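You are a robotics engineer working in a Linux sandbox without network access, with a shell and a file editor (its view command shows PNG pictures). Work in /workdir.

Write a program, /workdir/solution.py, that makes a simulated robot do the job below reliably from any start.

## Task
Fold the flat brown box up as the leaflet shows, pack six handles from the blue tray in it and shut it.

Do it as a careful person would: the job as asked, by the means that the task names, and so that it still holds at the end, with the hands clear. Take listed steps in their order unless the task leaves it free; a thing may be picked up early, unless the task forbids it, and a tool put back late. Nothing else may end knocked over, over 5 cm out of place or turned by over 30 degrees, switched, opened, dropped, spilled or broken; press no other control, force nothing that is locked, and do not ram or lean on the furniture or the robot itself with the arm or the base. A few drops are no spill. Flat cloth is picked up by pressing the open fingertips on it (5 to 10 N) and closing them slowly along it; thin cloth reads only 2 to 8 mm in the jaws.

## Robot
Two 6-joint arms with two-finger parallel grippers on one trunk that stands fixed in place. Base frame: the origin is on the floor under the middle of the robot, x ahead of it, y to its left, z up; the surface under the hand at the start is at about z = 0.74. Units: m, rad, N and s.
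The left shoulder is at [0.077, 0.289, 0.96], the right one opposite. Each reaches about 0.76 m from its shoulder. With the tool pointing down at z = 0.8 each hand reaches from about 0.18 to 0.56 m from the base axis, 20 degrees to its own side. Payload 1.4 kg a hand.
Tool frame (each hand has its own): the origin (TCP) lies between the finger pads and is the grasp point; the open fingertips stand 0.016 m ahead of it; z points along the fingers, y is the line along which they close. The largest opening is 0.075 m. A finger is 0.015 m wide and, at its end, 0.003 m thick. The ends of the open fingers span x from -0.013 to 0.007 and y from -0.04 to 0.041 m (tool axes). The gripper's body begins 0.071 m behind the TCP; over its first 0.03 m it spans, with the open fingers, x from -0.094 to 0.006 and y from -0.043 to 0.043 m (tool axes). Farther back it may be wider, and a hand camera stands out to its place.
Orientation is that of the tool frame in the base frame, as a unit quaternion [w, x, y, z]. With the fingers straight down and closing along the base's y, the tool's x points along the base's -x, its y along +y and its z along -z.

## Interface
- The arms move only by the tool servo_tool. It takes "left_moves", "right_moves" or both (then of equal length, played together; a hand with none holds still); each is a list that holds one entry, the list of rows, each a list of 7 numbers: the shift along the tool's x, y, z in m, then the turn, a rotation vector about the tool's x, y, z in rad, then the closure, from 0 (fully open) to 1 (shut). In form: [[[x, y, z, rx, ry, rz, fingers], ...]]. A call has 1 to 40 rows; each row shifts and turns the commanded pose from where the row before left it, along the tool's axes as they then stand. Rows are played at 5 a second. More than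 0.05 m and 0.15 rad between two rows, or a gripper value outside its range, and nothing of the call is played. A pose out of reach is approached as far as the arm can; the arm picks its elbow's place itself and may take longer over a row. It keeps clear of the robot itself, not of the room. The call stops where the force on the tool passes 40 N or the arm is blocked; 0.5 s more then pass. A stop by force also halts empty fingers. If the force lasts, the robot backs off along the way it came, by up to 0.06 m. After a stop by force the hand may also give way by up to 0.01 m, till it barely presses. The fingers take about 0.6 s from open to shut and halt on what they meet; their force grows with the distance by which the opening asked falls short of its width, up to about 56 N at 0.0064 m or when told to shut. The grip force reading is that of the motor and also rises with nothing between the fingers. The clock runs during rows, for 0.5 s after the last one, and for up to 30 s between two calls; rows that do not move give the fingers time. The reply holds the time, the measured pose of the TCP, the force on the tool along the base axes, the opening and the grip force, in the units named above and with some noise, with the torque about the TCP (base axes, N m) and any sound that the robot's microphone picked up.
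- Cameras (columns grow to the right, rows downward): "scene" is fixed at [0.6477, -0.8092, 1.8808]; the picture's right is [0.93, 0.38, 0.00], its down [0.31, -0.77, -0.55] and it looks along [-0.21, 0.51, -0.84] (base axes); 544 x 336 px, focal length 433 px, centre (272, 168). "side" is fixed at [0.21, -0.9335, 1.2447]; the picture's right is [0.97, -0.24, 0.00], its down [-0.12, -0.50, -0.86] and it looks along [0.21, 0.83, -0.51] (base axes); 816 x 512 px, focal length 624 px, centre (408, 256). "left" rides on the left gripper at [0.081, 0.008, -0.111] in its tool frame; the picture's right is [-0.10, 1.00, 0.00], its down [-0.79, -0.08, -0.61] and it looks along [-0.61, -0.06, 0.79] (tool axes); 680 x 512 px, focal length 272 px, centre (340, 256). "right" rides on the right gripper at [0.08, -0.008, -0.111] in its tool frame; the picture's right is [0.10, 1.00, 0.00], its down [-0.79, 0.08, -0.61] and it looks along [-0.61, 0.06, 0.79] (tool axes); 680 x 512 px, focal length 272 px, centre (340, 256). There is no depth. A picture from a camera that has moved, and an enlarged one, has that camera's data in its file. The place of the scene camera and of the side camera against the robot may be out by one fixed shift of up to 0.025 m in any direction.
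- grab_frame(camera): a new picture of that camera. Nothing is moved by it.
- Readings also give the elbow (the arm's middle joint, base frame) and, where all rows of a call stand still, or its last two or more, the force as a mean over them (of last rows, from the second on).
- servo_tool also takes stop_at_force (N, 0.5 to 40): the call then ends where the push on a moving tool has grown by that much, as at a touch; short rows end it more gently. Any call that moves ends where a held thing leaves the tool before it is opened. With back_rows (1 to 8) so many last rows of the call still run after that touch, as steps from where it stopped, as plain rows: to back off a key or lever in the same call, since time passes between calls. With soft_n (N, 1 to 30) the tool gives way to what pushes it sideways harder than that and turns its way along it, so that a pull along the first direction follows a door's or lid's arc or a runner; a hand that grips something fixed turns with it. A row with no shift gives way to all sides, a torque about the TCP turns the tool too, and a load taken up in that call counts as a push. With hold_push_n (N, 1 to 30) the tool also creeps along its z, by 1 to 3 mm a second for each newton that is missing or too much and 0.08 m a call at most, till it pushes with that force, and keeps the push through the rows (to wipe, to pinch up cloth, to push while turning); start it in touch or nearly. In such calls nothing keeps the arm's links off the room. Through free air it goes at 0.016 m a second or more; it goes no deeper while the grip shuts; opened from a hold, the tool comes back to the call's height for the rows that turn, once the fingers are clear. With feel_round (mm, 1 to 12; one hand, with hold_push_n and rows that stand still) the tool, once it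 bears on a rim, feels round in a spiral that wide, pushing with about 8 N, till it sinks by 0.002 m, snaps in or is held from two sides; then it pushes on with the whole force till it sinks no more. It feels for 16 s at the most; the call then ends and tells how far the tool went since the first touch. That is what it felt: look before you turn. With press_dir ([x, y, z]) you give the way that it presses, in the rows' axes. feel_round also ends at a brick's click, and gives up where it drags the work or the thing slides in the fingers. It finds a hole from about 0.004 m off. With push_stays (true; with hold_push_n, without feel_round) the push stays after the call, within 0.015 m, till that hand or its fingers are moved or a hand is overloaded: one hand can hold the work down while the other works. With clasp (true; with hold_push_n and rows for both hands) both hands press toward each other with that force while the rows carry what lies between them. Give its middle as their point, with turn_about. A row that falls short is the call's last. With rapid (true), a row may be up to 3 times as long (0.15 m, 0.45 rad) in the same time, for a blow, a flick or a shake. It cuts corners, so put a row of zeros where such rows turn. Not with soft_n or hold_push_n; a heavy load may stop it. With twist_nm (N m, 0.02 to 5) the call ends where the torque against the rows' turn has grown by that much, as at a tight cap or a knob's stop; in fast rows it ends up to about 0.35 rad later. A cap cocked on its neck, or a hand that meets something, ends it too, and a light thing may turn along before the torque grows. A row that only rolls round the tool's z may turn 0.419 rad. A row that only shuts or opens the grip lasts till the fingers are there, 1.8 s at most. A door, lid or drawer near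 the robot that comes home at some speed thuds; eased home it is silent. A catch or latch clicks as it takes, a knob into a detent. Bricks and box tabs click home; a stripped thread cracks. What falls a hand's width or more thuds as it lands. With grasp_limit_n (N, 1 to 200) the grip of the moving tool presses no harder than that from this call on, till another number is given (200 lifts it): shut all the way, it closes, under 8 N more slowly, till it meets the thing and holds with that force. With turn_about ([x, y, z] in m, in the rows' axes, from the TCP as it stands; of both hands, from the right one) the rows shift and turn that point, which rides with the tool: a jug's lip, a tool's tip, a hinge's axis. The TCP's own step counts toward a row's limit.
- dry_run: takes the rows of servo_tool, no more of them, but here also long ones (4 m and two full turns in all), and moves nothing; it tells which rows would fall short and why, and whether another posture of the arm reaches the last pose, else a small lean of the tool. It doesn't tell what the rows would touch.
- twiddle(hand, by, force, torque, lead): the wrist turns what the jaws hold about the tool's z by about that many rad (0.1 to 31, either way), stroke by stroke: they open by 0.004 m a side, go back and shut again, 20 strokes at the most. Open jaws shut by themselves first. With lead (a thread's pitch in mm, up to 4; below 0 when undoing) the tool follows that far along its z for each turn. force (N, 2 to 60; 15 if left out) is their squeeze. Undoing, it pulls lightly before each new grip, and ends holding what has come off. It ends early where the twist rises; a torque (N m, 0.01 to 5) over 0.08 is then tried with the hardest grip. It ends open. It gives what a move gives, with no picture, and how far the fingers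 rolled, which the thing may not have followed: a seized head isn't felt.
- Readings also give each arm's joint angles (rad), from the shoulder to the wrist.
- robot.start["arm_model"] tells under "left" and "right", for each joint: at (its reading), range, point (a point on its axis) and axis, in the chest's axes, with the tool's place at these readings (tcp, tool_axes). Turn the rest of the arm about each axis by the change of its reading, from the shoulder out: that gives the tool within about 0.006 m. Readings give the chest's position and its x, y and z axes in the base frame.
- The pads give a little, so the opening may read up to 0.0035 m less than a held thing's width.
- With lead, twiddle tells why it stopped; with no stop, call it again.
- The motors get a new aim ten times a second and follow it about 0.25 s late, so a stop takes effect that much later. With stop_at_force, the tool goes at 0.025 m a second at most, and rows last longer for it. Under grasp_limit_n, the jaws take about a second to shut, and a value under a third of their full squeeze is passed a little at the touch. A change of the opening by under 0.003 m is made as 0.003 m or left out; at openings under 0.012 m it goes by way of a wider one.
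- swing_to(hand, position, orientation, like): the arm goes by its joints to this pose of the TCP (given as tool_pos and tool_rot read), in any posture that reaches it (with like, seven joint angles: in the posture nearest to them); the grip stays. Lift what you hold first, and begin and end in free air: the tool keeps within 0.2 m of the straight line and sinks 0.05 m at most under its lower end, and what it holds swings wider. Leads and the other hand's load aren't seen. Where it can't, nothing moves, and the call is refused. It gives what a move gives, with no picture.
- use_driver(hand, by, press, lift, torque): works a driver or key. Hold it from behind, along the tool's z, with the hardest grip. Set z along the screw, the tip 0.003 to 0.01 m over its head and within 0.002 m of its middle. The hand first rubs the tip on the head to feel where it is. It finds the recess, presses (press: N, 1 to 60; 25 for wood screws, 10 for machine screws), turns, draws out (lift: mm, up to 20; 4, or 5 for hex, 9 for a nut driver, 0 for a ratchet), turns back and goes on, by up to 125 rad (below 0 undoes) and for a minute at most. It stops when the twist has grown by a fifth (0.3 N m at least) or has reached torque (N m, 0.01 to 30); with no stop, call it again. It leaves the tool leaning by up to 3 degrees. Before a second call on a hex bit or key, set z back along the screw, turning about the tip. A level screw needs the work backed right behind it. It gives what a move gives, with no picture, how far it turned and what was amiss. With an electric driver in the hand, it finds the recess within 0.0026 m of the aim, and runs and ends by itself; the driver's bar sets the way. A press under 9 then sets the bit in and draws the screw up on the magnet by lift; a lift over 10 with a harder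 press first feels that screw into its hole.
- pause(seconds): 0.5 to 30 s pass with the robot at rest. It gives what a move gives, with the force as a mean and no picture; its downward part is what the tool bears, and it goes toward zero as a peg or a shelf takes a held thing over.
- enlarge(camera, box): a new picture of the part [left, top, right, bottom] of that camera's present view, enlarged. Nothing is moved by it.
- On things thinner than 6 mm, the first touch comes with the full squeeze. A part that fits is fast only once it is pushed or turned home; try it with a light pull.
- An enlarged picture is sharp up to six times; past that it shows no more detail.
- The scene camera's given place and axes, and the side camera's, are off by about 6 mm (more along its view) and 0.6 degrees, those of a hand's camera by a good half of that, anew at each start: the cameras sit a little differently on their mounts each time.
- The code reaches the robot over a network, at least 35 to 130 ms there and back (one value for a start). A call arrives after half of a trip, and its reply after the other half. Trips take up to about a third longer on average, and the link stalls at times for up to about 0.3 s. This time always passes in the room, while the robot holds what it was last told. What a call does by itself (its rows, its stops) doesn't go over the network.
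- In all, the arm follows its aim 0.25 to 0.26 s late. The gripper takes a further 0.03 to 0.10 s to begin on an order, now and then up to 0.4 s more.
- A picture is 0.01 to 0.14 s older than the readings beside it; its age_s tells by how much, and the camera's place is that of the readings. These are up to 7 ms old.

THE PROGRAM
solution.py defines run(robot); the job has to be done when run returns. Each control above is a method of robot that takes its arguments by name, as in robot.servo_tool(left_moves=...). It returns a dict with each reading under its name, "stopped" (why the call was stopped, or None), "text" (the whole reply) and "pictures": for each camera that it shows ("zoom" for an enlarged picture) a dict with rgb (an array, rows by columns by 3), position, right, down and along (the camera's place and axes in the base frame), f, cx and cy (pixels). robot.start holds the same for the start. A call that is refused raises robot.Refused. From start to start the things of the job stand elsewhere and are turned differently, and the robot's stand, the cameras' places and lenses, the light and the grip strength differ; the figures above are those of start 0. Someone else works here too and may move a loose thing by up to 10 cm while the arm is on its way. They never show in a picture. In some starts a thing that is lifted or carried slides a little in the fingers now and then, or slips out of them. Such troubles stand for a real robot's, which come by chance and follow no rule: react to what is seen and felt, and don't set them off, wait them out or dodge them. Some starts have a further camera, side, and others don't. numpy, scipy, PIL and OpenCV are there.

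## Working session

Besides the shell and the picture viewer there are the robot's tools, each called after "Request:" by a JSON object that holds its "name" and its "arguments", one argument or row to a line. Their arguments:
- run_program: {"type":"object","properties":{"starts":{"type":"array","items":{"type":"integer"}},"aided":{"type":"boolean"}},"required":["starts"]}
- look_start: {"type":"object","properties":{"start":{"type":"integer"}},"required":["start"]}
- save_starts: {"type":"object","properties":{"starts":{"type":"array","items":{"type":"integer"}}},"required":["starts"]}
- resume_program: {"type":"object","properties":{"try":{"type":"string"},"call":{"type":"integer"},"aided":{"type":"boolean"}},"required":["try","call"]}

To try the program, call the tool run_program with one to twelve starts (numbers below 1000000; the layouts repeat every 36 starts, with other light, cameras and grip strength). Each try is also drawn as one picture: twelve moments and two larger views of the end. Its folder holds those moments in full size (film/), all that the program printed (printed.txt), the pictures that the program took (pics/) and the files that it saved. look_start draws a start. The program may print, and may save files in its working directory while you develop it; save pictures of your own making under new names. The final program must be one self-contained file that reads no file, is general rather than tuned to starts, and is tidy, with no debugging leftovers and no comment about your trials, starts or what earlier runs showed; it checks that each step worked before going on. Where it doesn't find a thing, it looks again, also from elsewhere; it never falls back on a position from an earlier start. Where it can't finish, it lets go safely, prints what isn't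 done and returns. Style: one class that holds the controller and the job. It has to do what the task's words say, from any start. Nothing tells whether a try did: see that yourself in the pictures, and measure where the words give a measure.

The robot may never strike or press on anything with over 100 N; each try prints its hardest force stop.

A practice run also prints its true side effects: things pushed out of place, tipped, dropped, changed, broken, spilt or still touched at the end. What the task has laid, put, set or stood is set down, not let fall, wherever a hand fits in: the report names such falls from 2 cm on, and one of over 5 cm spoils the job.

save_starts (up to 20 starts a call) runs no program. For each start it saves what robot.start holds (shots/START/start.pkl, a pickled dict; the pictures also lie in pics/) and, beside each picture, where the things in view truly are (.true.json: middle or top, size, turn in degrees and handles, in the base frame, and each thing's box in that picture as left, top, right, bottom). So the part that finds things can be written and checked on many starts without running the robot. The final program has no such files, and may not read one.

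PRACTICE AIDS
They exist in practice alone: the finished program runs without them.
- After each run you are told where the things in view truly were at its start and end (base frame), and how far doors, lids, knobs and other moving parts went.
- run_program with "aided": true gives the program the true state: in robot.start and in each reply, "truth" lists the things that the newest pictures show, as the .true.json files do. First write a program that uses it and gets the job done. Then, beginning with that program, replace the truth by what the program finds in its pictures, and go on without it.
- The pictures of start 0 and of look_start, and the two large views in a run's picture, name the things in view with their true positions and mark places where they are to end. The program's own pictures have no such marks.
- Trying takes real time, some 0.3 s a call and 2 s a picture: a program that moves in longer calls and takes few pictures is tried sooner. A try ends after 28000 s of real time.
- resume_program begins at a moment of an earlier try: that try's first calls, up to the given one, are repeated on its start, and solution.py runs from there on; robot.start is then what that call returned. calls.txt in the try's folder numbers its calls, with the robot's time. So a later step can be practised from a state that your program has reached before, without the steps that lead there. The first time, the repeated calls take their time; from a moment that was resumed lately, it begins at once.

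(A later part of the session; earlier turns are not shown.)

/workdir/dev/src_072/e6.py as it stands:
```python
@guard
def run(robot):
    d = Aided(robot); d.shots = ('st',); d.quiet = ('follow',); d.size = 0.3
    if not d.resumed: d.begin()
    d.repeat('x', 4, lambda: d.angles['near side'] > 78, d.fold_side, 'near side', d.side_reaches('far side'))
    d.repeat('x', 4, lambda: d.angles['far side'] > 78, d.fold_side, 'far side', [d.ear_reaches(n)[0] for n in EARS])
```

```bash
cd /workdir; ls; wc -l src/*.py; cat src/b.sh; cat dev/resume.txt; cat src/a_geo.py
```

```text
__pycache__
dev
pics
runs
shots
solution.py
src
start0
   207 src/a_geo.py
   285 src/b_vis.py
   376 src/c_ctl.py
   598 src/d_job.py
    10 src/e1.py
    59 src/e2.py
    59 src/e2_front.py
    23 src/e3.py
    32 src/e4.py
     5 src/e5.py
     4 src/e6.py
    20 src/e7.py
   103 src/x_dev.py
  1781 total
#!/bin/bash
cd /workdir/src; cat a_geo.py b_vis.py c_ctl.py d_job.py "$@" > ../solution.py; python3 -m py_compile ../solution.py
/workdir/runs/077_start11/ck_477.pkl
"""Folds a flat mailer box, packs the six handles from the blue tray into it and shuts it.

Lengths are in metres and hinge angles in degrees, except where a name or a docstring says millimetres.
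The box frame has its origin on the table under the middle of the base, u toward the side wall that is
farther from the robot, v toward the front wall and z up.
"""
import collections
import itertools
import re

import cv2
import numpy as np
from scipy.ndimage import map_coordinates
from scipy.spatial.distance import cdist
from scipy.spatial.transform import Rotation

A, inv, norm, rad, deg = np.array, np.linalg.inv, np.linalg.norm, np.radians, np.degrees
TABLE = 0.74
UP = A([0, 0, 1.0])


# ---------------------------------------------------------------- geometry

def mm(*values):
    return A(values, float) / 1000


def unit(vector):
    return A(vector, float) / norm(vector)


def rot(vector):
    return Rotation.from_rotvec(A(vector, float)).as_matrix()


def rotvec(R):
    return Rotation.from_matrix(R).as_rotvec()


def pose(point=(0, 0, 0), R=np.eye(3)):
    T = np.eye(4)
    T[:3, :3], T[:3, 3] = R, point
    return T


def move(T, points):
    return A(points) @ T[:3, :3].T + T[:3, 3]


def turn_about(point, vector):
    R = rot(vector)
    return pose(point - R @ point, R)


def axes(z, x):
    z = unit(z)
    x = unit(A(x, float) - np.dot(x, z) * z)
    return np.c_[x, np.cross(z, x), z]


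def raised(T, millimetres):
    return pose(UP * millimetres / 1000) @ T


def difference(T, T0):
    """The shift and the turn that lead from T0 to T, in the axes that both are given in."""
    return np.r_[T[:3, 3] - T0[:3, 3], rotvec(T[:3, :3] @ T0[:3, :3].T)]


def nudged(T, change):
    return pose(T[:3, 3] + change[:3], rot(change[3:]) @ T[:3, :3])


def place_pose(place):
    return pose([place[0], place[1], TABLE], rot(UP * place[2]))


# ---------------------------------------------------------------- the arms

HANDS = ('left', 'right')
SHOULDER = {'left': A([0.06, 0.3, 0.96]), 'right': A([0.06, -0.3, 0.96])}
UPPER_ARM, FOREARM, FOREARM_BEND = 0.264, 0.2523, 0.2405
WRIST_RANGE = A([1.536, 1.536, 2.059])
STIFFNESS = A([80, 80, 80, 10, 10, 10.0])
MOST_GIVE = (0.1, 0.26)  # a command that lies much farther from the tool (m, rad) counts as a blocked arm
TIP = pose([0, 0, 0.016])
PLATE_CORNER, POST = A([0.178, 0.46, 0.873]), A([0.057, 0.3, 0.972, 0.084])


def forward(hand, q):
    """The TCP's pose for the six joint angles."""
    out, across = A([np.cos(q[0]), np.sin(q[0]), 0]), A([-np.sin(q[0]), np.cos(q[0]), 0])
    way = lambda pitch: np.sin(pitch) * out + np.cos(pitch) * UP
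    link = way(q[1] + q[2] + q[3])
    wrist = SHOULDER[hand] + 0.02 * out + UPPER_ARM * way(q[1]) + FOREARM * way(q[1] + q[2] - FOREARM_BEND) + 0.074 * link
    z = np.cos(q[4]) * link + np.sin(q[4]) * across
    x = rot(z * q[5]) @ np.cross(across, link)
    return pose(wrist + 0.1665 * z + 0.044 * x, np.c_[x, np.cross(z, x), z])


def joint_angles(hand, T):
    """The joint angles for one or many poses of the TCP, the room left to the limits and the slack in the arm."""
    x, z = T[..., :3, 0], T[..., :3, 2]
    wrist = T[..., :3, 3] - 0.1665 * z - 0.044 * x - SHOULDER[hand]
    heading = np.arctan2(wrist[..., 1], wrist[..., 0])
    out = np.stack([np.cos(heading), np.sin(heading), 0 * heading], -1)
    dot = lambda a, b: np.sum(a * b, -1)
    pitch = np.arctan2(dot(z, out), z[..., 2]) % (2 * np.pi)
    ahead, above = dot(wrist, out) - 0.02 - 0.074 * np.sin(pitch), wrist[..., 2] - 0.074 * np.cos(pitch)
    span = np.hypot(ahead, above)
    bend = np.arccos(np.clip((span ** 2 - UPPER_ARM ** 2 - FOREARM ** 2) / (2 * UPPER_ARM * FOREARM), -1, 1))
    lift = np.arctan2(ahead, above) - np.arctan2(FOREARM * np.sin(bend), UPPER_ARM + FOREARM * np.cos(bend))
    level = np.cos(pitch)[..., None] * out - np.sin(pitch)[..., None] * UP
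    q = np.stack([heading, lift, bend + FOREARM_BEND, pitch - lift - bend - FOREARM_BEND,
                  np.arcsin(np.clip(dot(z, np.cross(UP, out)), -1, 1)), np.arctan2(dot(np.cross(level, x), z), dot(level, x))], -1)
    slack = UPPER_ARM + FOREARM - span
    return q, np.minimum.reduce([(WRIST_RANGE - abs(q[..., 3:])).min(-1), 3.05 - q[..., 2], 8 * slack]), slack


def posture(hand, T):
    """The joint angles for a pose of the TCP, with the joints' places and the Jacobian there."""
    q, room, slack = joint_angles(hand, T)
    out, across = A([np.cos(q[0]), np.sin(q[0]), 0]), A([-np.sin(q[0]), np.cos(q[0]), 0])
    way = lambda pitch: np.sin(pitch) * out + np.cos(pitch) * UP
    shoulder, link = SHOULDER[hand] + 0.02 * out, way(q[1:4].sum())
    wrist = move(T, [-0.044, 0, -0.1665])
    joints = A([SHOULDER[hand], shoulder, shoulder + UPPER_ARM * way(q[1]), wrist - 0.074 * link, wrist, wrist])
    shafts = A([UP, across, across, across, np.cross(link, across), T[:3, 2]])
    return dict(q=q, J=np.c_[np.cross(shafts, T[:3, 3] - joints), shafts].T, joints=joints, room=float(room), slack=slack)


def eased(hand, T):
    """The pose, leant about the TCP as far as the arm needs to reach it."""
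    for _ in range(40):
        arm = posture(hand, T)
        beyond = arm['q'][3:] - np.clip(arm['q'][3:], 0.07 - WRIST_RANGE, WRIST_RANGE - 0.07)
        if arm['slack'] > 0.012 and not beyond.any():
            break
        T = turn_about(T[:3, 3], -rad(1.5) * arm['J'][3:] @ np.r_[0, arm['slack'] <= 0.012, 0, np.sign(beyond)]) @ T
    return T


# An arm's errors: the offsets of its six joint readings, and a shift of the whole arm.
JOINT_OFFSET = rad([0, -1.7, 2.3, 0, 0, 0])
JOINT_SPREAD = rad([0.5, 0.5, 0.5, 2.5, 2.5, 2.5])
SAG, SAG_LEVER = A([0, 0.09, -0.03, 0.09, 0.09, 0]), A([0, 0.33, 0.2, 0.03, 0, 0])
FINGER_SET = pose(mm(-1.1, -0.3, 0.7))


def sag(T, J):
    """How far each joint bends under the hand's weight, beyond what is usual."""
    weight = np.r_[-UP, np.cross(UP, T[:3, :3] @ [-0.04, 0, -0.1])]
    return SAG * (J.T @ weight - SAG_LEVER)


def true_tool(hand, reading, errors):
    """Where the TCP is when it is read at this pose."""
    arm = posture(hand, reading)
    return pose(errors[6:]) @ forward(hand, arm['q'] + errors[:6] + sag(reading, arm['J'])) @ FINGER_SET


HAND_BALLS = A([
    (0, 0, 8, 7), (-4, 0, -8, 11), (-14, 0, -2, 6), (-22, 0, -14, 8), (-8, 0, -28, 17), (-32, 0, -32, 11),
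    (-12, 0, -50, 25), (-45, 0, -50, 22),
    (-78, 0, -52, 17), (-12, 25, -75, 20), (-12, -25, -75, 20), (-45, 25, -75, 20), (-45, -25, -75, 20),
    (-78, 25, -78, 20), (-78, -25, -78, 20), (-44, 0, -110, 34), (-44, 0, -145, 34), (-44, 0, -178, 34),
    (20, 0, -118, 10), (50, 0, -115, 10), (80, 0, -111, 20)]) / 1000
ARM_MARGIN = np.repeat(mm(-3, 4, -5, 12), (15, 3, 3, 13))[:, None] * [0, 0, 0, 1]
BODY_MARGIN = np.repeat(mm(-5, 2, -15, -9, -18, -5), (7, 8, 3, 2, 1, 3))[:, None] * [0, 0, 0, 1]


def arm_balls(hand, T):
    """Balls (x, y, z, radius) that cover the hand and its arm."""
    arm = posture(hand, T)
    _, shoulder, elbow, knuckle, wrist, _ = arm['joints']
    shaft, back = arm['J'][3:, 4], np.cross(unit(knuckle - elbow), arm['J'][3:, 3])
    balls = [[*(wrist + 0.05 * shaft), 0.035], [*(knuckle + 0.045 * shaft + 0.02 * unit(wrist - knuckle)), 0.03],
             [*knuckle, 0.04]]
    balls += [[*(elbow + (knuckle - elbow) * t + back * 0.058 * (1 - t)), 0.035] for t in np.linspace(0, 0.85, 6)]
    balls += [[*(shoulder + (elbow - shoulder) * t), 0.042] for t in np.linspace(0.4, 1, 4)]
    return np.vstack([np.c_[move(T, HAND_BALLS[:, :3]), HAND_BALLS[:, 3]], balls])


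def clearance(balls, others):
    balls, others = balls.reshape(-1, 4), others.reshape(-1, 4)
    return float(((cdist(balls[:, :3], others[:, :3]) - others[:, 3]).min(1, initial=1) - balls[:, 3]).min())


def arm_clearance(balls, others):
    """How far two arms stay from where the robot would stop them."""
    return clearance(balls + ARM_MARGIN, others + ARM_MARGIN)


def body_clearance(balls):
    """How far an arm stays from the plate and the post that it stands on, and, but for its fingers, from the table."""
    hand = abs(balls[..., :24, :] + BODY_MARGIN)
    plate = norm(np.maximum(hand[..., :3] - PLATE_CORNER, 0), axis=-1) - hand[..., 3]
    post = np.hypot(norm(hand[..., :2] - POST[:2], axis=-1), np.maximum(hand[..., 2] - POST[2], 0)) - POST[3] - hand[..., 3]
    return float(min(plate.min(), post.min(), (balls[..., 7:, 2] - balls[..., 7:, 3]).min() - TABLE))


def give(arm, force, lever):
    """How far the joints' commands lead while the hand pushes at a lever from the TCP, and the share that is allowed."""
    lead = arm['J'].T @ np.r_[force, np.cross(lever, force)] / STIFFNESS
    way = arm['J'] @ lead
    share = 1 / max(1, norm(way[:3]) / MOST_GIVE[0], norm(way[3:]) / MOST_GIVE[1])
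    return lead * share, share
```

```bash
cd /workdir; cat src/b_vis.py; cat src/x_dev.py; cat src/e5.py src/e6.py
```

```text
# ---------------------------------------------------------------- the blank

CARD = 0.0028


def blank_panels():
    """The panels of the blank: parent, a point of the crease, the way out from it, outline (mm)."""
    both = lambda half: half + [(-u, v) for u, v in half[::-1]]
    table = {
        'base': (None, (0, 0), 0, both([(86.5, -76.5), (86.5, 76.5)])),
        'front': ('base', (0, 76.5), 90, both([(88, 76.5), (88, 124.7)])),
        'rim': ('front', (0, 124.7), 90, both([(83.3, 124.7), (83, 131.5)])),
        'inner': ('rim', (0, 131.5), 90, both([(83, 131.5), (80.3, 176.5)])),
        'back': ('base', (0, -76.5), -90, both([(86.5, -124.7), (86.5, -76.5)])),
        'lid': ('back', (0, -124.7), -90, both([(82, -267), (82, -124.7)])),
        'flap': ('lid', (0, -267), -90, both([(64.7, -305), (77, -267)])),
    }
    for name, k in (('far', 1), ('near', -1)):
        flip = lambda points: [(k * u, v) for u, v in points][::k]
        table[name + ' side'] = ('base', (k * 86.5, 0), 90 - 90 * k,
                                 flip([(86.5, -73.1), (134.4, -73.1), (134.4, 73.1), (86.5, 73.1)]))
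        table[name + ' front ear'] = (name + ' side', (k * 110, 73.1), 90,
                                      flip([(89.5, 73.1), (132, 73.1), (132, 113), (122, 132), (89.5, 132)]))
        table[name + ' back ear'] = (name + ' side', (k * 110, -73.1), -90,
                                     flip([(89.5, -127), (122, -127), (132, -107), (132, -73.1), (89.5, -73.1)]))
        table[name + ' wing'] = ('lid', (k * 82, -200), 90 - 90 * k,
                                 flip([(82, -258), (121.3, -243), (121.3, -173), (113, -156), (105, -143),
                                       (95, -133), (82, -127.5)]))
    panels = {}
    for name, (parent, point, way, outline) in table.items():
        corners = np.c_[A(outline) / 1000, np.full(len(outline), CARD / 2)]
        panels[name] = dict(parent=parent, point=A([point[0] / 1000, point[1] / 1000, CARD / 2]), way=rad(way),
                            axis=np.cross(rot(UP * rad(way))[:, 0], UP), corners=corners,
                            chain=(panels[parent]['chain'] + [name]) if parent else [])
    return panels


PANELS = blank_panels()
NAMES = list(PANELS)
HINGES = NAMES[1:]


def edge_samples(step=0.005):
    """Points along every panel's outline and along the slots: place, direction, panel, kind."""
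    rows = []
    for k, (name, panel) in enumerate(PANELS.items()):
        creases = [p for n, p in PANELS.items() if p['parent'] and name in (n, p['parent'])]
        lines = [(a, b, None) for a, b in zip(panel['corners'], np.roll(panel['corners'], -1, 0))]
        if name == 'base':
            lines += [(A([u, 0.0698, CARD]), A([u + 0.034, 0.0698, CARD]), SLOT) for u in (-0.064, 0.030)]
        for a, b, kind in lines:
            length = norm(b - a)
            folded = any(max(norm(np.cross(q - p['point'], p['axis'])) for q in (a, b)) < 0.001
                         for p in creases)
            count = int(length / step)
            for t in (np.arange(count) + 0.5) / max(count, 1):
                point = a + (b - a) * t
                if name == 'inner' and point[1] > 0.176 and 0.03 < abs(point[0]) < 0.064:
                    point = point + [0, 0.0025, 0]
                rows.append([*point, *(b - a) / length, k, kind or (CREASE if folded else CUT)])
    rows = A(rows)
    return rows[:, :3], rows[:, 3:6], rows[:, 6].astype(int), rows[:, 7].astype(int)


CREASE, CUT, SLOT = range(3)
EDGE_POINT, EDGE_WAY, EDGE_PANEL, EDGE_KIND = edge_samples()


def face_samples(name, step=0.014):
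    """Points spread over a panel's face."""
    corners = PANELS[name]['corners'][:, :2]
    grid = itertools.product(*[np.arange(low + step / 2, high, step) for low, high in zip(corners.min(0), corners.max(0))])
    return A([(u, v, CARD / 2) for u, v in grid if cv2.pointPolygonTest(np.float32(corners), (u, v), False) > 0]).reshape(-1, 3)


PANEL_POINTS = {name: np.vstack([EDGE_POINT[EDGE_PANEL == k], face_samples(name)]) for k, name in enumerate(NAMES)}


def carried_by(hinge):
    return [k for k, name in enumerate(NAMES) if hinge in PANELS[name]['chain']]


def panel_poses(B, angles):
    """For each panel, the map from the flat blank to where it is now."""
    poses = {'base': B}
    for name in HINGES:
        panel = PANELS[name]
        poses[name] = poses[panel['parent']] @ turn_about(panel['point'], panel['axis'] * rad(angles[name]))
    return poses


def behind(lengths, angles, short, roll):
    """Where a leaning fingertip backs a row of panels, this far short of their end (mm, in the first crease's frame)."""
    way = lambda angle: A([np.cos(rad(angle)), np.sin(rad(angle))])
    totals = np.cumsum(angles)
    end = [0, 1.4] + way(totals) @ lengths
    return end - short * way(max(totals[-1], 100 + roll)) + 1.4 * way(totals[-1] - 90)


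def card_hits(poses, eye, points):
    """For each panel, how far along the ray from eye to each point it is met (1 is at the point)."""
    hits = np.full((len(NAMES), len(points)), np.inf)
    for k, name in enumerate(NAMES):
        back = inv(poses[name])
        origin = move(back, eye)
        rays = move(back, points) - origin
        t = (CARD / 2 - origin[2]) / np.where(abs(rays[:, 2]) < 1e-9, 1e-9, rays[:, 2])
        flat = origin[:2] + rays[:, :2] * t[:, None]
        corners = PANELS[name]['corners'][:, :2]
        sides = np.roll(corners, -1, 0) - corners
        inward = np.c_[-sides[:, 1], sides[:, 0]]
        inside = (flat @ inward.T >= np.sum(corners * inward, 1)).all(1) & (t > 0)
        hits[k, inside] = t[inside]
    return hits


def prepare(picture):
    """Adds the colour planes that the searches use."""
    rgb = cv2.GaussianBlur(picture['rgb'].astype(np.float32), (0, 0), 0.8)
    red, green, blue = rgb[..., 0], rgb[..., 1], rgb[..., 2]
    orange = (red - blue > 0.64 * red + 2) & (green < 0.63 * red)
    brown = (red - blue > 0.2 * red + 3) & (green > blue) & ~orange
    return dict(picture, hue=(green - (red + blue) / 2) / np.maximum(red - blue, 8), light=np.log(rgb.mean(2) + 6),
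                brown=brown, orange=orange, blue=blue - red > 0.3 * blue + 5, warmth=(red - blue) / (red + 1),
                other=cv2.dilate((~brown).astype(np.uint8), np.ones((5, 5), np.uint8)))


def pixels(view, C, points):
    local = (A(points) - C[:3, 3]) @ C[:3, :3]
    return local[..., :2] / np.maximum(local[..., 2:], 1e-3) * view['f'] + [view['cx'], view['cy']]


def sample(plane, uv, order=1, outside=None):
    extra = dict(mode='nearest') if outside is None else dict(mode='constant', cval=outside)
    return map_coordinates(plane, [uv[..., 1] - 0.5, uv[..., 0] - 0.5], order=order, **extra)


def visible_edges(view, C, B, angles, only=None):
    """The card's edges that this camera should see: outlines against the table, and cut edges before card."""
    poses = panel_poses(B, angles)
    index = np.arange(len(EDGE_KIND)) if only is None else np.flatnonzero(np.isin(EDGE_PANEL, only))
    T = A([poses[name] for name in NAMES])[EDGE_PANEL[index]]
    point = np.einsum('nij,nj->ni', T[:, :3, :3], EDGE_POINT[index]) + T[:, :3, 3]
    way, normal = np.einsum('nij,nj->ni', T[:, :3, :3], EDGE_WAY[index]), T[:, :3, 2]
    eye = C[:3, 3]
    ray = point - eye
    across = np.cross(way, ray)
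    across /= norm(across, axis=1, keepdims=True)
    across *= np.sign(np.sum(across * np.cross(way, normal), 1) + 1e-12)[:, None]
    rim = point + normal * (CARD / 2 * np.sign(np.sum(normal * across, 1)))[:, None]
    distance = norm(ray, axis=1)
    hidden = card_hits(poses, eye, point)
    hidden[EDGE_PANEL[index], np.arange(len(index))] = np.inf
    seen = (hidden.min(0) > 1 - 0.004 / distance) & (ray @ C[:3, 2] > 0.04)
    beyond = np.minimum(*[card_hits(poses, eye, rim + across * gap).min(0) for gap in (0.0012, 0.004)])
    kind = EDGE_KIND[index]
    outline = np.isinf(beyond) & (kind != SLOT)
    before_card = (kind == SLOT) | ((kind == CUT) & np.isfinite(beyond) & ((beyond - 1) * distance > 0.008))
    point = np.where(outline[:, None], rim, point)
    uv = pixels(view, C, point)
    along = pixels(view, C, point + way * 1e-4) - uv
    scale = norm(along, axis=1) / 1e-4
    along /= scale[:, None] * 1e-4 + 1e-12
    out = np.c_[-along[:, 1], along[:, 0]]
    out *= np.sign(np.sum(out * (pixels(view, C, point + across * 1e-4) - uv), 1))[:, None]
    keep = seen & (outline | before_card) & (sample(view['other'], uv, 0, 1) == 0)
    found = dict(point=point, uv=uv, along=along, out=out, outline=outline, panel=EDGE_PANEL[index],
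                 worth=np.clip(scale * 0.005 / 5, 0, 1))
    return {key: value[keep] for key, value in found.items()}, poses


def edge_response(view, edges, reach):
    """How much like the expected edge the picture looks across each one; 1 is a clear edge."""
    offsets = np.arange(-reach - 4, reach + 4.01, 0.5)
    line = edges['uv'][:, None] + offsets[None, :, None] * edges['out'][:, None]
    band = line[None] + A([-2.0, 0, 2.0])[:, None, None, None] * edges['along'][None, :, None]
    hue, light = sample(view['hue'], band).mean(0), sample(view['light'], band).mean(0)
    run = lambda plane, kernel: cv2.filter2D(plane, -1, A([kernel], np.float32), borderType=cv2.BORDER_REPLICATE)
    step = run(hue, np.r_[np.ones(4), 0, -np.ones(4)] / 4) / 0.05
    dark = np.minimum(run(light, np.r_[np.ones(4) / 4, np.zeros(2), -np.ones(5) / 5, np.zeros(6)]),
                      run(light, np.r_[np.zeros(6), -np.ones(5) / 5, np.zeros(2), np.ones(4) / 4])) / 0.10
    shade = abs(run(light, np.r_[np.ones(4), 0, -np.ones(4)] / 4)) / 0.25
    response = np.where(edges['outline'][:, None], step, np.maximum(dark, np.minimum(shade, 0.9)))
    response[sample(view['other'], line, 0, 1) > 0] = 0
    return offsets[8:-8], response[:, 8:-8]


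def edge_score(view, C, B, angles, only=None, reach=2):
    """Evidence for a state of the box: edges found where it puts them count for it, missing ones against."""
    edges, _ = visible_edges(view, C, B, angles, only)
    if not len(edges['uv']):
        return 0.0
    offsets, response = edge_response(view, edges, reach)
    best = (np.clip(response, 0, 1) * (1 - 0.3 * (offsets / reach) ** 2)).max(1)
    return float(np.sum((best - 0.45) * edges['worth']))


def fit_box(view, camera, state, cover, angles, free, reaches):
    """Fits the state and the free hinges (name: spread in degrees) to one picture.

    The state ends with the box's place; camera gives the camera's pose for a state.
    """
    count = len(state)
    prior = np.r_[state, rad([angles[name] for name in free])]
    known = np.diag(np.r_[np.zeros(count), rad(list(free.values())) ** -2.0])
    known[:count, :count] = inv(cover)
    x, angles = prior.copy(), dict(angles)
    swings = [difference(camera(state + step), camera(state)) / 1e-5 for step in np.eye(count)[:-3] * 1e-5]
    for reach in reaches:
        C, B = camera(x[:count]), place_pose(x[count - 3:count])
        edges, poses = visible_edges(view, C, B, angles)
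        if len(edges['uv']) < 10:
            return None
        miss, strength = edge_misses(view, edges, reach)
        P = edges['point']
        pull = np.stack([np.sum((pixels(view, C, P + e) - edges['uv']) * edges['out'], 1) / 1e-5
                         for e in np.eye(3) * 1e-5], 1)
        motions = [-swing[:3] - np.cross(swing[3:], P - C[:3, 3]) for swing in swings]
        motions += [A([1.0, 0, 0]), A([0, 1.0, 0]), np.cross(UP, P - B[:3, 3])]
        for name in free:
            T, moved = poses[name], np.isin(edges['panel'], carried_by(name))
            motions.append(np.cross(T[:3, :3] @ PANELS[name]['axis'], P - move(T, PANELS[name]['point'])) * moved[:, None])
        J = np.stack([np.sum(pull * motion, 1) for motion in motions], 1)
        trust = (strength > 0.5) * edges['worth'] * np.where(edges['outline'], 1, 0.3) / max(1.5, reach / 2) ** 2
        change = np.zeros(len(x))
        for _ in range(5):
            weight = trust / (1 + ((miss - J @ change) / max(0.8, reach / 4)) ** 2)
            information = J.T @ (J * weight[:, None]) + known
            change = np.linalg.solve(information, J.T @ (weight * miss) + known @ (prior - x))
        x += change
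        angles.update(zip(free, deg(x[count:])))
    good, cover = (strength > 0.5) & (abs(miss - J @ change) < 1.5), inv(information)
    return dict(state=x[:count], cover=cover[:count, :count], angles=angles, edges=edges, ok=good,
                doubts=dict(zip(free, deg(np.sqrt(np.diag(cover)[count:])))),
                good=float(np.sum(good * edges['worth'])), share=float(np.average(good, weights=edges['worth'])))


def edge_misses(view, edges, reach):
    """How far across itself each edge lies from the likeliest edge in the picture, and how clear that one is."""
    offsets, response = edge_response(view, edges, reach)
    rows, last = np.arange(len(response)), len(offsets) - 2
    j = np.clip((np.minimum(response, 1.0) + 0.1 * response - 0.2 * abs(offsets) / reach).argmax(1), 1, last)
    for _ in range(3):
        j = np.clip(j + (response[rows, j + 1] > response[rows, j]) - (response[rows, j - 1] > response[rows, j]), 1, last)
    a, b, c = response[rows, j - 1], response[rows, j], response[rows, j + 1]
    return offsets[j] + np.clip(0.25 * (a - c) / np.minimum(a - 2 * b + c, -1e-6), -0.5, 0.5), b


FINGER = A([[6.3, 23.3, -60], [6.3, 23.4, -50], [6.3, 15.6, -31], [6.3, 7.5, -12], [6.3, 2.6, 15.3], [6.3, 0, 15.3],
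            [-5.7, 0, 15.3], [-23.4, 0, -8], [-42.9, 0, -38]]) / 1000


def fit_mount(view, mount, gap):
    """Corrects the camera's place on the hand by the outline of the open fingers."""
    points, ways = [], []
    for k in (1, -1):
        corners = (FINGER + [0, gap / 2, 0]) * [1, k, 1]
        for a, b, count in zip(corners, corners[1:], (1, 5, 5, 8, 2, 4, 6, 6)):
            points += [a + (b - a) * t for t in (np.arange(count) + 0.5) / count]
            ways += [unit(b - a) * k] * count
    points, ways = A(points), A(ways)
    light = cv2.GaussianBlur(view['rgb'].max(2).astype(np.float32), (0, 0), 0.6)
    shifted = lambda x: pose(mount[:3, 3] + x[:3], mount[:3, :3] @ rot(x[3:]))
    spread, x = np.r_[[0.003] * 3, [0.0045] * 3], np.zeros(6)
    for reach in (20, 14, 10, 6, 4, 3, 3):
        uv = pixels(view, shifted(x), points)
        along = pixels(view, shifted(x), points + ways * 1e-4) - uv
        out = np.c_[-along[:, 1], along[:, 0]] / norm(along, axis=1, keepdims=True)
        offsets = np.arange(-reach, reach + 0.01, 0.25)
        across = lambda shift: sample(light, uv[:, None] + (offsets + shift)[None, :, None] * out[:, None])
        response = across(1) - across(-1)
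        miss, clear = offsets[response.argmax(1)], response.max(1) > 12
        J = np.stack([np.sum((pixels(view, shifted(x + e), points) - uv) * out, 1) / 1e-5 for e in np.eye(6) * 1e-5], 1)
        change = np.zeros(6)
        for _ in range(5):
            weight = clear / 0.36 / (1 + ((miss - J @ change) / max(0.4, reach / 6)) ** 2)
            change = np.linalg.solve(J.T @ (J * weight[:, None]) + np.diag(spread ** -2.0), J.T @ (weight * miss) - x / spread ** 2)
        x += change
    return shifted(x), int(np.sum(clear & (abs(miss - J @ change) < 1)))


def camera_pose(picture):
    return pose(picture['position'], np.c_[picture['right'], picture['down'], picture['along']])



import os, pickle, builtins, time, traceback
np.set_printoptions(precision=4, suppress=True, linewidth=200)
_log = open('log.txt', 'w')
def log(*a): builtins.print(*a, file=_log, flush=True)
TN = {'front wall':'front','wall top':'rim','inner wall':'inner','back wall':'back','lid':'lid','lid flap':'flap','left side':'far side','right side':'near side','left front ear':'far front ear','right front ear':'near front ear','left back ear':'far back ear','right back ear':'near back ear','left lid wing':'far wing','right lid wing':'near wing'}
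NT = {v: k for k, v in TN.items()}
short = lambda k: ''.join(w[0] for w in k.split()) if ' ' in k else k
class Spy:
    def __init__(s, robot): s.r = robot; s.start = robot.start; s.Refused = robot.Refused; s.things = {}; s.handles = []; s.fresh = set(); s.n = 0; s.take(robot.start)
    def take(s, r):
        for t in r.get('truth') or []: s.things[t['name'].replace('flat brown box', 'B').strip()] = t
        fresh = {t['name'].replace('flat brown box', 'B').strip() for t in r.get('truth') or []}
        if 'B lid' in fresh and 'B back wall' not in fresh and 'B' in s.things and s.things['B']['tilt'] < 2:
            p = move(inv(place_pose(s.place())), s.things['B lid']['pivot'])
            s.things['B back wall'] = dict(now=round(float(deg(np.arctan2(p[2] - 0.0012, -p[1] - 0.0765))), 1))
        if fresh: s.fresh = fresh
        if r.get('truth'): s.handles = [t for t in r['truth'] if t['name'] == 'handle']
        odd = [l for l in r.get('text','').split('\n') if not l.startswith(('left_','right_','clock','chest')) and 'joints allow' not in l and 'stops so far' not in l and l.strip()]
        if odd and 'left_tool_pos' in r and s.n: log('   NOTE', s.n, ' | '.join(odd)[:170])
        return r
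    def __getattr__(s, name):
        def call(**kw):
            r = getattr(s.r, name)(**kw); s.n += 1
            return s.take(r)
        return call
    def angles(s): return {n: s.things.get('B '+k, {}).get('now', 0.) for k, n in TN.items()}
    def place(s): b = s.things['B']; return A([b['centre'][0], b['centre'][1], rad(b['yaw'] % 360 - 180)])
def ck_time(p):
    n = re.search(r'ck_(\d+)', p).group(1)
    return [float(l.split()[1]) for l in open(os.path.dirname(p) + '/calls.txt') if l.split()[0] == n][0]
class Dev(BoxPacker):
    shots = (); quiet = (); cam = 'scene'; size = 0.35; dump = True
    def __init__(s, robot):
        spy = Spy(robot); resumed = spy.start.get('clock', 1) > 0
        if 'left_tool_pos' not in spy.start: spy.start = spy.pause(seconds=0.5)
        super().__init__(spy); s.cams = {}; s.shown = {}; s.resumed = resumed; s.t0 = time.time()
        if resumed:
            d = pickle.load(open(min(open('/workdir/dev/resume.txt').read().split(), key=lambda p: abs(ck_time(p) - spy.start['clock'])), 'rb')); spy.things = d.pop('things') | spy.things; spy.n += d.pop('n')
            for k, v in d.items(): setattr(s, k, v)
    KEEP = 'clicks holder command width trim local angles mount state cover grasp extra free table_edge'.split()
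    def save(s):
        pickle.dump({k: getattr(s, k) for k in s.KEEP if hasattr(s, k)} | dict(things=s.robot.things, n=s.robot.n), open('ck_%d.pkl' % s.robot.n, 'wb'))
        log('-- ck', s.robot.n, 'real %.0f' % (time.time() - s.t0))
    def see(s, P=(0, 0, 20), size=None, cam=None):
        size, cam = size or s.size, cam or s.cam
        if cam not in s.cams: s.cams[cam] = s.robot.start.get('pictures', {}).get(cam) or s.robot.grab_frame(camera=cam)['pictures'][cam]
        c = s.cams[cam]; P = move(s.B, A(P) / 1000); u, v = pixels(c, camera_pose(c), P); w = size * c['f'] / ((P - c['position']) @ c['along']) / 2
        H, W = c['rgb'].shape[:2]; hh = w * H / W; u = np.clip(u, w, W - w); v = np.clip(v, hh, H - hh)
        s.robot.enlarge(camera=cam, box=[int(b) for b in (u - w, v - hh, u + w, v + hh)])
    def note(s, tag, hand=None, *words):
        if tag == 'save': return s.save()
        if tag == 'survey': cv2.imwrite("map_%d.png" % s.robot.n, np.uint8(np.clip(128 + s.free[::-1, ::-1] * 3000, 0, 255) * (s.free[::-1, ::-1] > 0)))
        if tag in s.quiet: return
        if tag == 'choose' or hand not in HANDS: return log('  ', tag, hand or '', *words)
        if tag in s.shots: s.see(s.tip(hand)[:3, 3] * 1000)
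        T = s.tip(hand); w = s.gap(hand); e = T[:3, 1] * w / 2; p = T[:3, 3] * 1000; r = lambda v: ' '.join('%.0f' % a for a in v)
        F = s.B[:3, :3].T @ A(s.reading[hand + '_wrist_force'])
        log('%-7s' % tag, hand[0], '#%d' % s.robot.n, *words, '[%s|%s]' % (r(p - e), r(p + e)) if w > 1 else '[%s]' % r(p), 'F', r(F), 'gap %.1f g %.0f' % (w, s.reading[hand + '_grasp_force']) if w > 1 else '',
            s.truth() if tag in s.shots or tag == 'off' else '')
    def truth(s):
        if 'B' not in s.robot.things: return ''
        p = s.robot.place(); now = s.robot.angles(); old, s.shown = s.shown, {k: v if abs(v - s.shown.get(k, 0)) > 1.5 else s.shown.get(k, 0) for k, v in now.items()}
        return 'box %.0f %.0f %.0f t%.0f ' % (p[0] * 1000, p[1] * 1000, deg(p[2]), s.robot.things['B']['tilt']) + ' '.join('%s=%.0f' % (short(k), v) for k, v in now.items() if abs(v - old.get(k, 0)) > 1.5)
    def record(s, kind, hand, view, **more):
        if s.dump: pickle.dump(dict(kind=kind, hand=hand, picture={k: view[k] for k in 'position right down along f cx cy'.split()}, png=cv2.imencode('.png', view['rgb'])[1], reading={k: v for k, v in s.reading.items() if k not in ('pictures', 'truth')},
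                    mount=s.mount, state=s.state, cover=s.cover, angles=s.angles, things=s.robot.things, fresh=s.robot.fresh, handles=s.robot.handles, **more), open('look_%04d.pkl' % s.robot.n, 'wb'))
def guard(f):
    def run(robot):
        try: f(robot)
        except Unfinished as e: log('UNFINISHED', e)
        except Exception: log(traceback.format_exc())
    return run
class Aided(Dev):
    def look(s, hand, hinges=(), rough=False):
        view = s.picture(hand)
        if 'B' not in s.robot.fresh or any('B ' + NT[h] not in s.robot.fresh for h in hinges):
            fresh = s.robot.fresh; s.robot.grab_frame(camera='scene'); s.robot.fresh |= fresh
        s.record('look', hand, view, hinges=hinges, rough=rough); p = s.robot.place()
        far = norm(p[:2] - s.state[-3:-1])
        if far > 0.012 or abs(p[2] - s.state[-1]) > 0.05: s.doubt(10, 4); log('   jump', np.round((p - s.state[-3:]) * [1000, 1000, 57])); s.state[-3:] = p
        if far > 0.03: raise Lost
        f = s.fit(hand, view, s.state[-3:], s.robot.angles(), {n: 1.0 for n in HINGES}, (30, 20, 12, 8, 5, 3, 3) if rough else (12, 8, 5, 3, 3))
        if f is None or f['share'] < 0.35: log('   BAD LOOK', f and f['share']); s.angles = s.robot.angles(); return
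        s.accept(hand, f)
    def find_box(s):
        s.robot.grab_frame(camera='scene'); s.doubt(5, 2); s.state[-3:] = s.robot.place(); s.angles = s.robot.angles()
        s.approach('right', pose(mm(0, 0, 150), axes(-UP, [-1, 0, 0])), 75); s.look('right', rough=True)
    def known(s): return [A([*t['centre'], rad((t['yaw'] + 180) % 180 - 90)]) for t in s.robot.handles]
    def see_handles(s, hand):
        view = s.picture(hand); s.record('handles', hand, view); off = np.r_[s.state[-3:-1] - s.robot.place()[:2], 0, 0]
        return [h + off for h in s.known()]
    def inside(s, h): return (abs(move(inv(s.B), h[:3])[:2]) < [0.085, 0.075]).all()
    def contents(s, hand):
        s.approach(hand, pose(mm(25, 0, 105), rot([0, -rad(15), 0]) @ axes(-UP, [-1, 0, 0])), 75); s.look(hand)
        H = [h for h in s.see_handles(hand) if s.inside(h)]; log('   inside', *[np.round(np.r_[move(inv(s.B), h[:3]) * 1000, deg(h[3] - s.state[-1])]) for h in H])
        return H, []
    def search_handles(s):
        s.park('right'); s.overlook('left', 0.42, 0.12, 15)
        return sorted([h for h in s.see_handles('left') if not s.inside(h)], key=lambda h: h[0])
    def begin(s):
        s.start_estimate(s.robot.place(), [0.002, 0.002, 0.01]); s.park('left'); s.calibrate(); s.survey(); s.save()
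@guard
def run(robot):
    d = Aided(robot); d.shots = ('st', 'over'); d.quiet = ('planted', 'shut')
    if not d.resumed: d.begin()
    d.fold(); d.pack(); d.shut(); d.clear(); d.wait(5); d.see(); log('END', d.truth())
@guard
def run(robot):
    d = Aided(robot); d.shots = ('st', 'over'); d.quiet = ('planted', 'shut')
    d.shut_lid(); d.clear(); d.wait(5); d.see(); log('END', d.truth())
```

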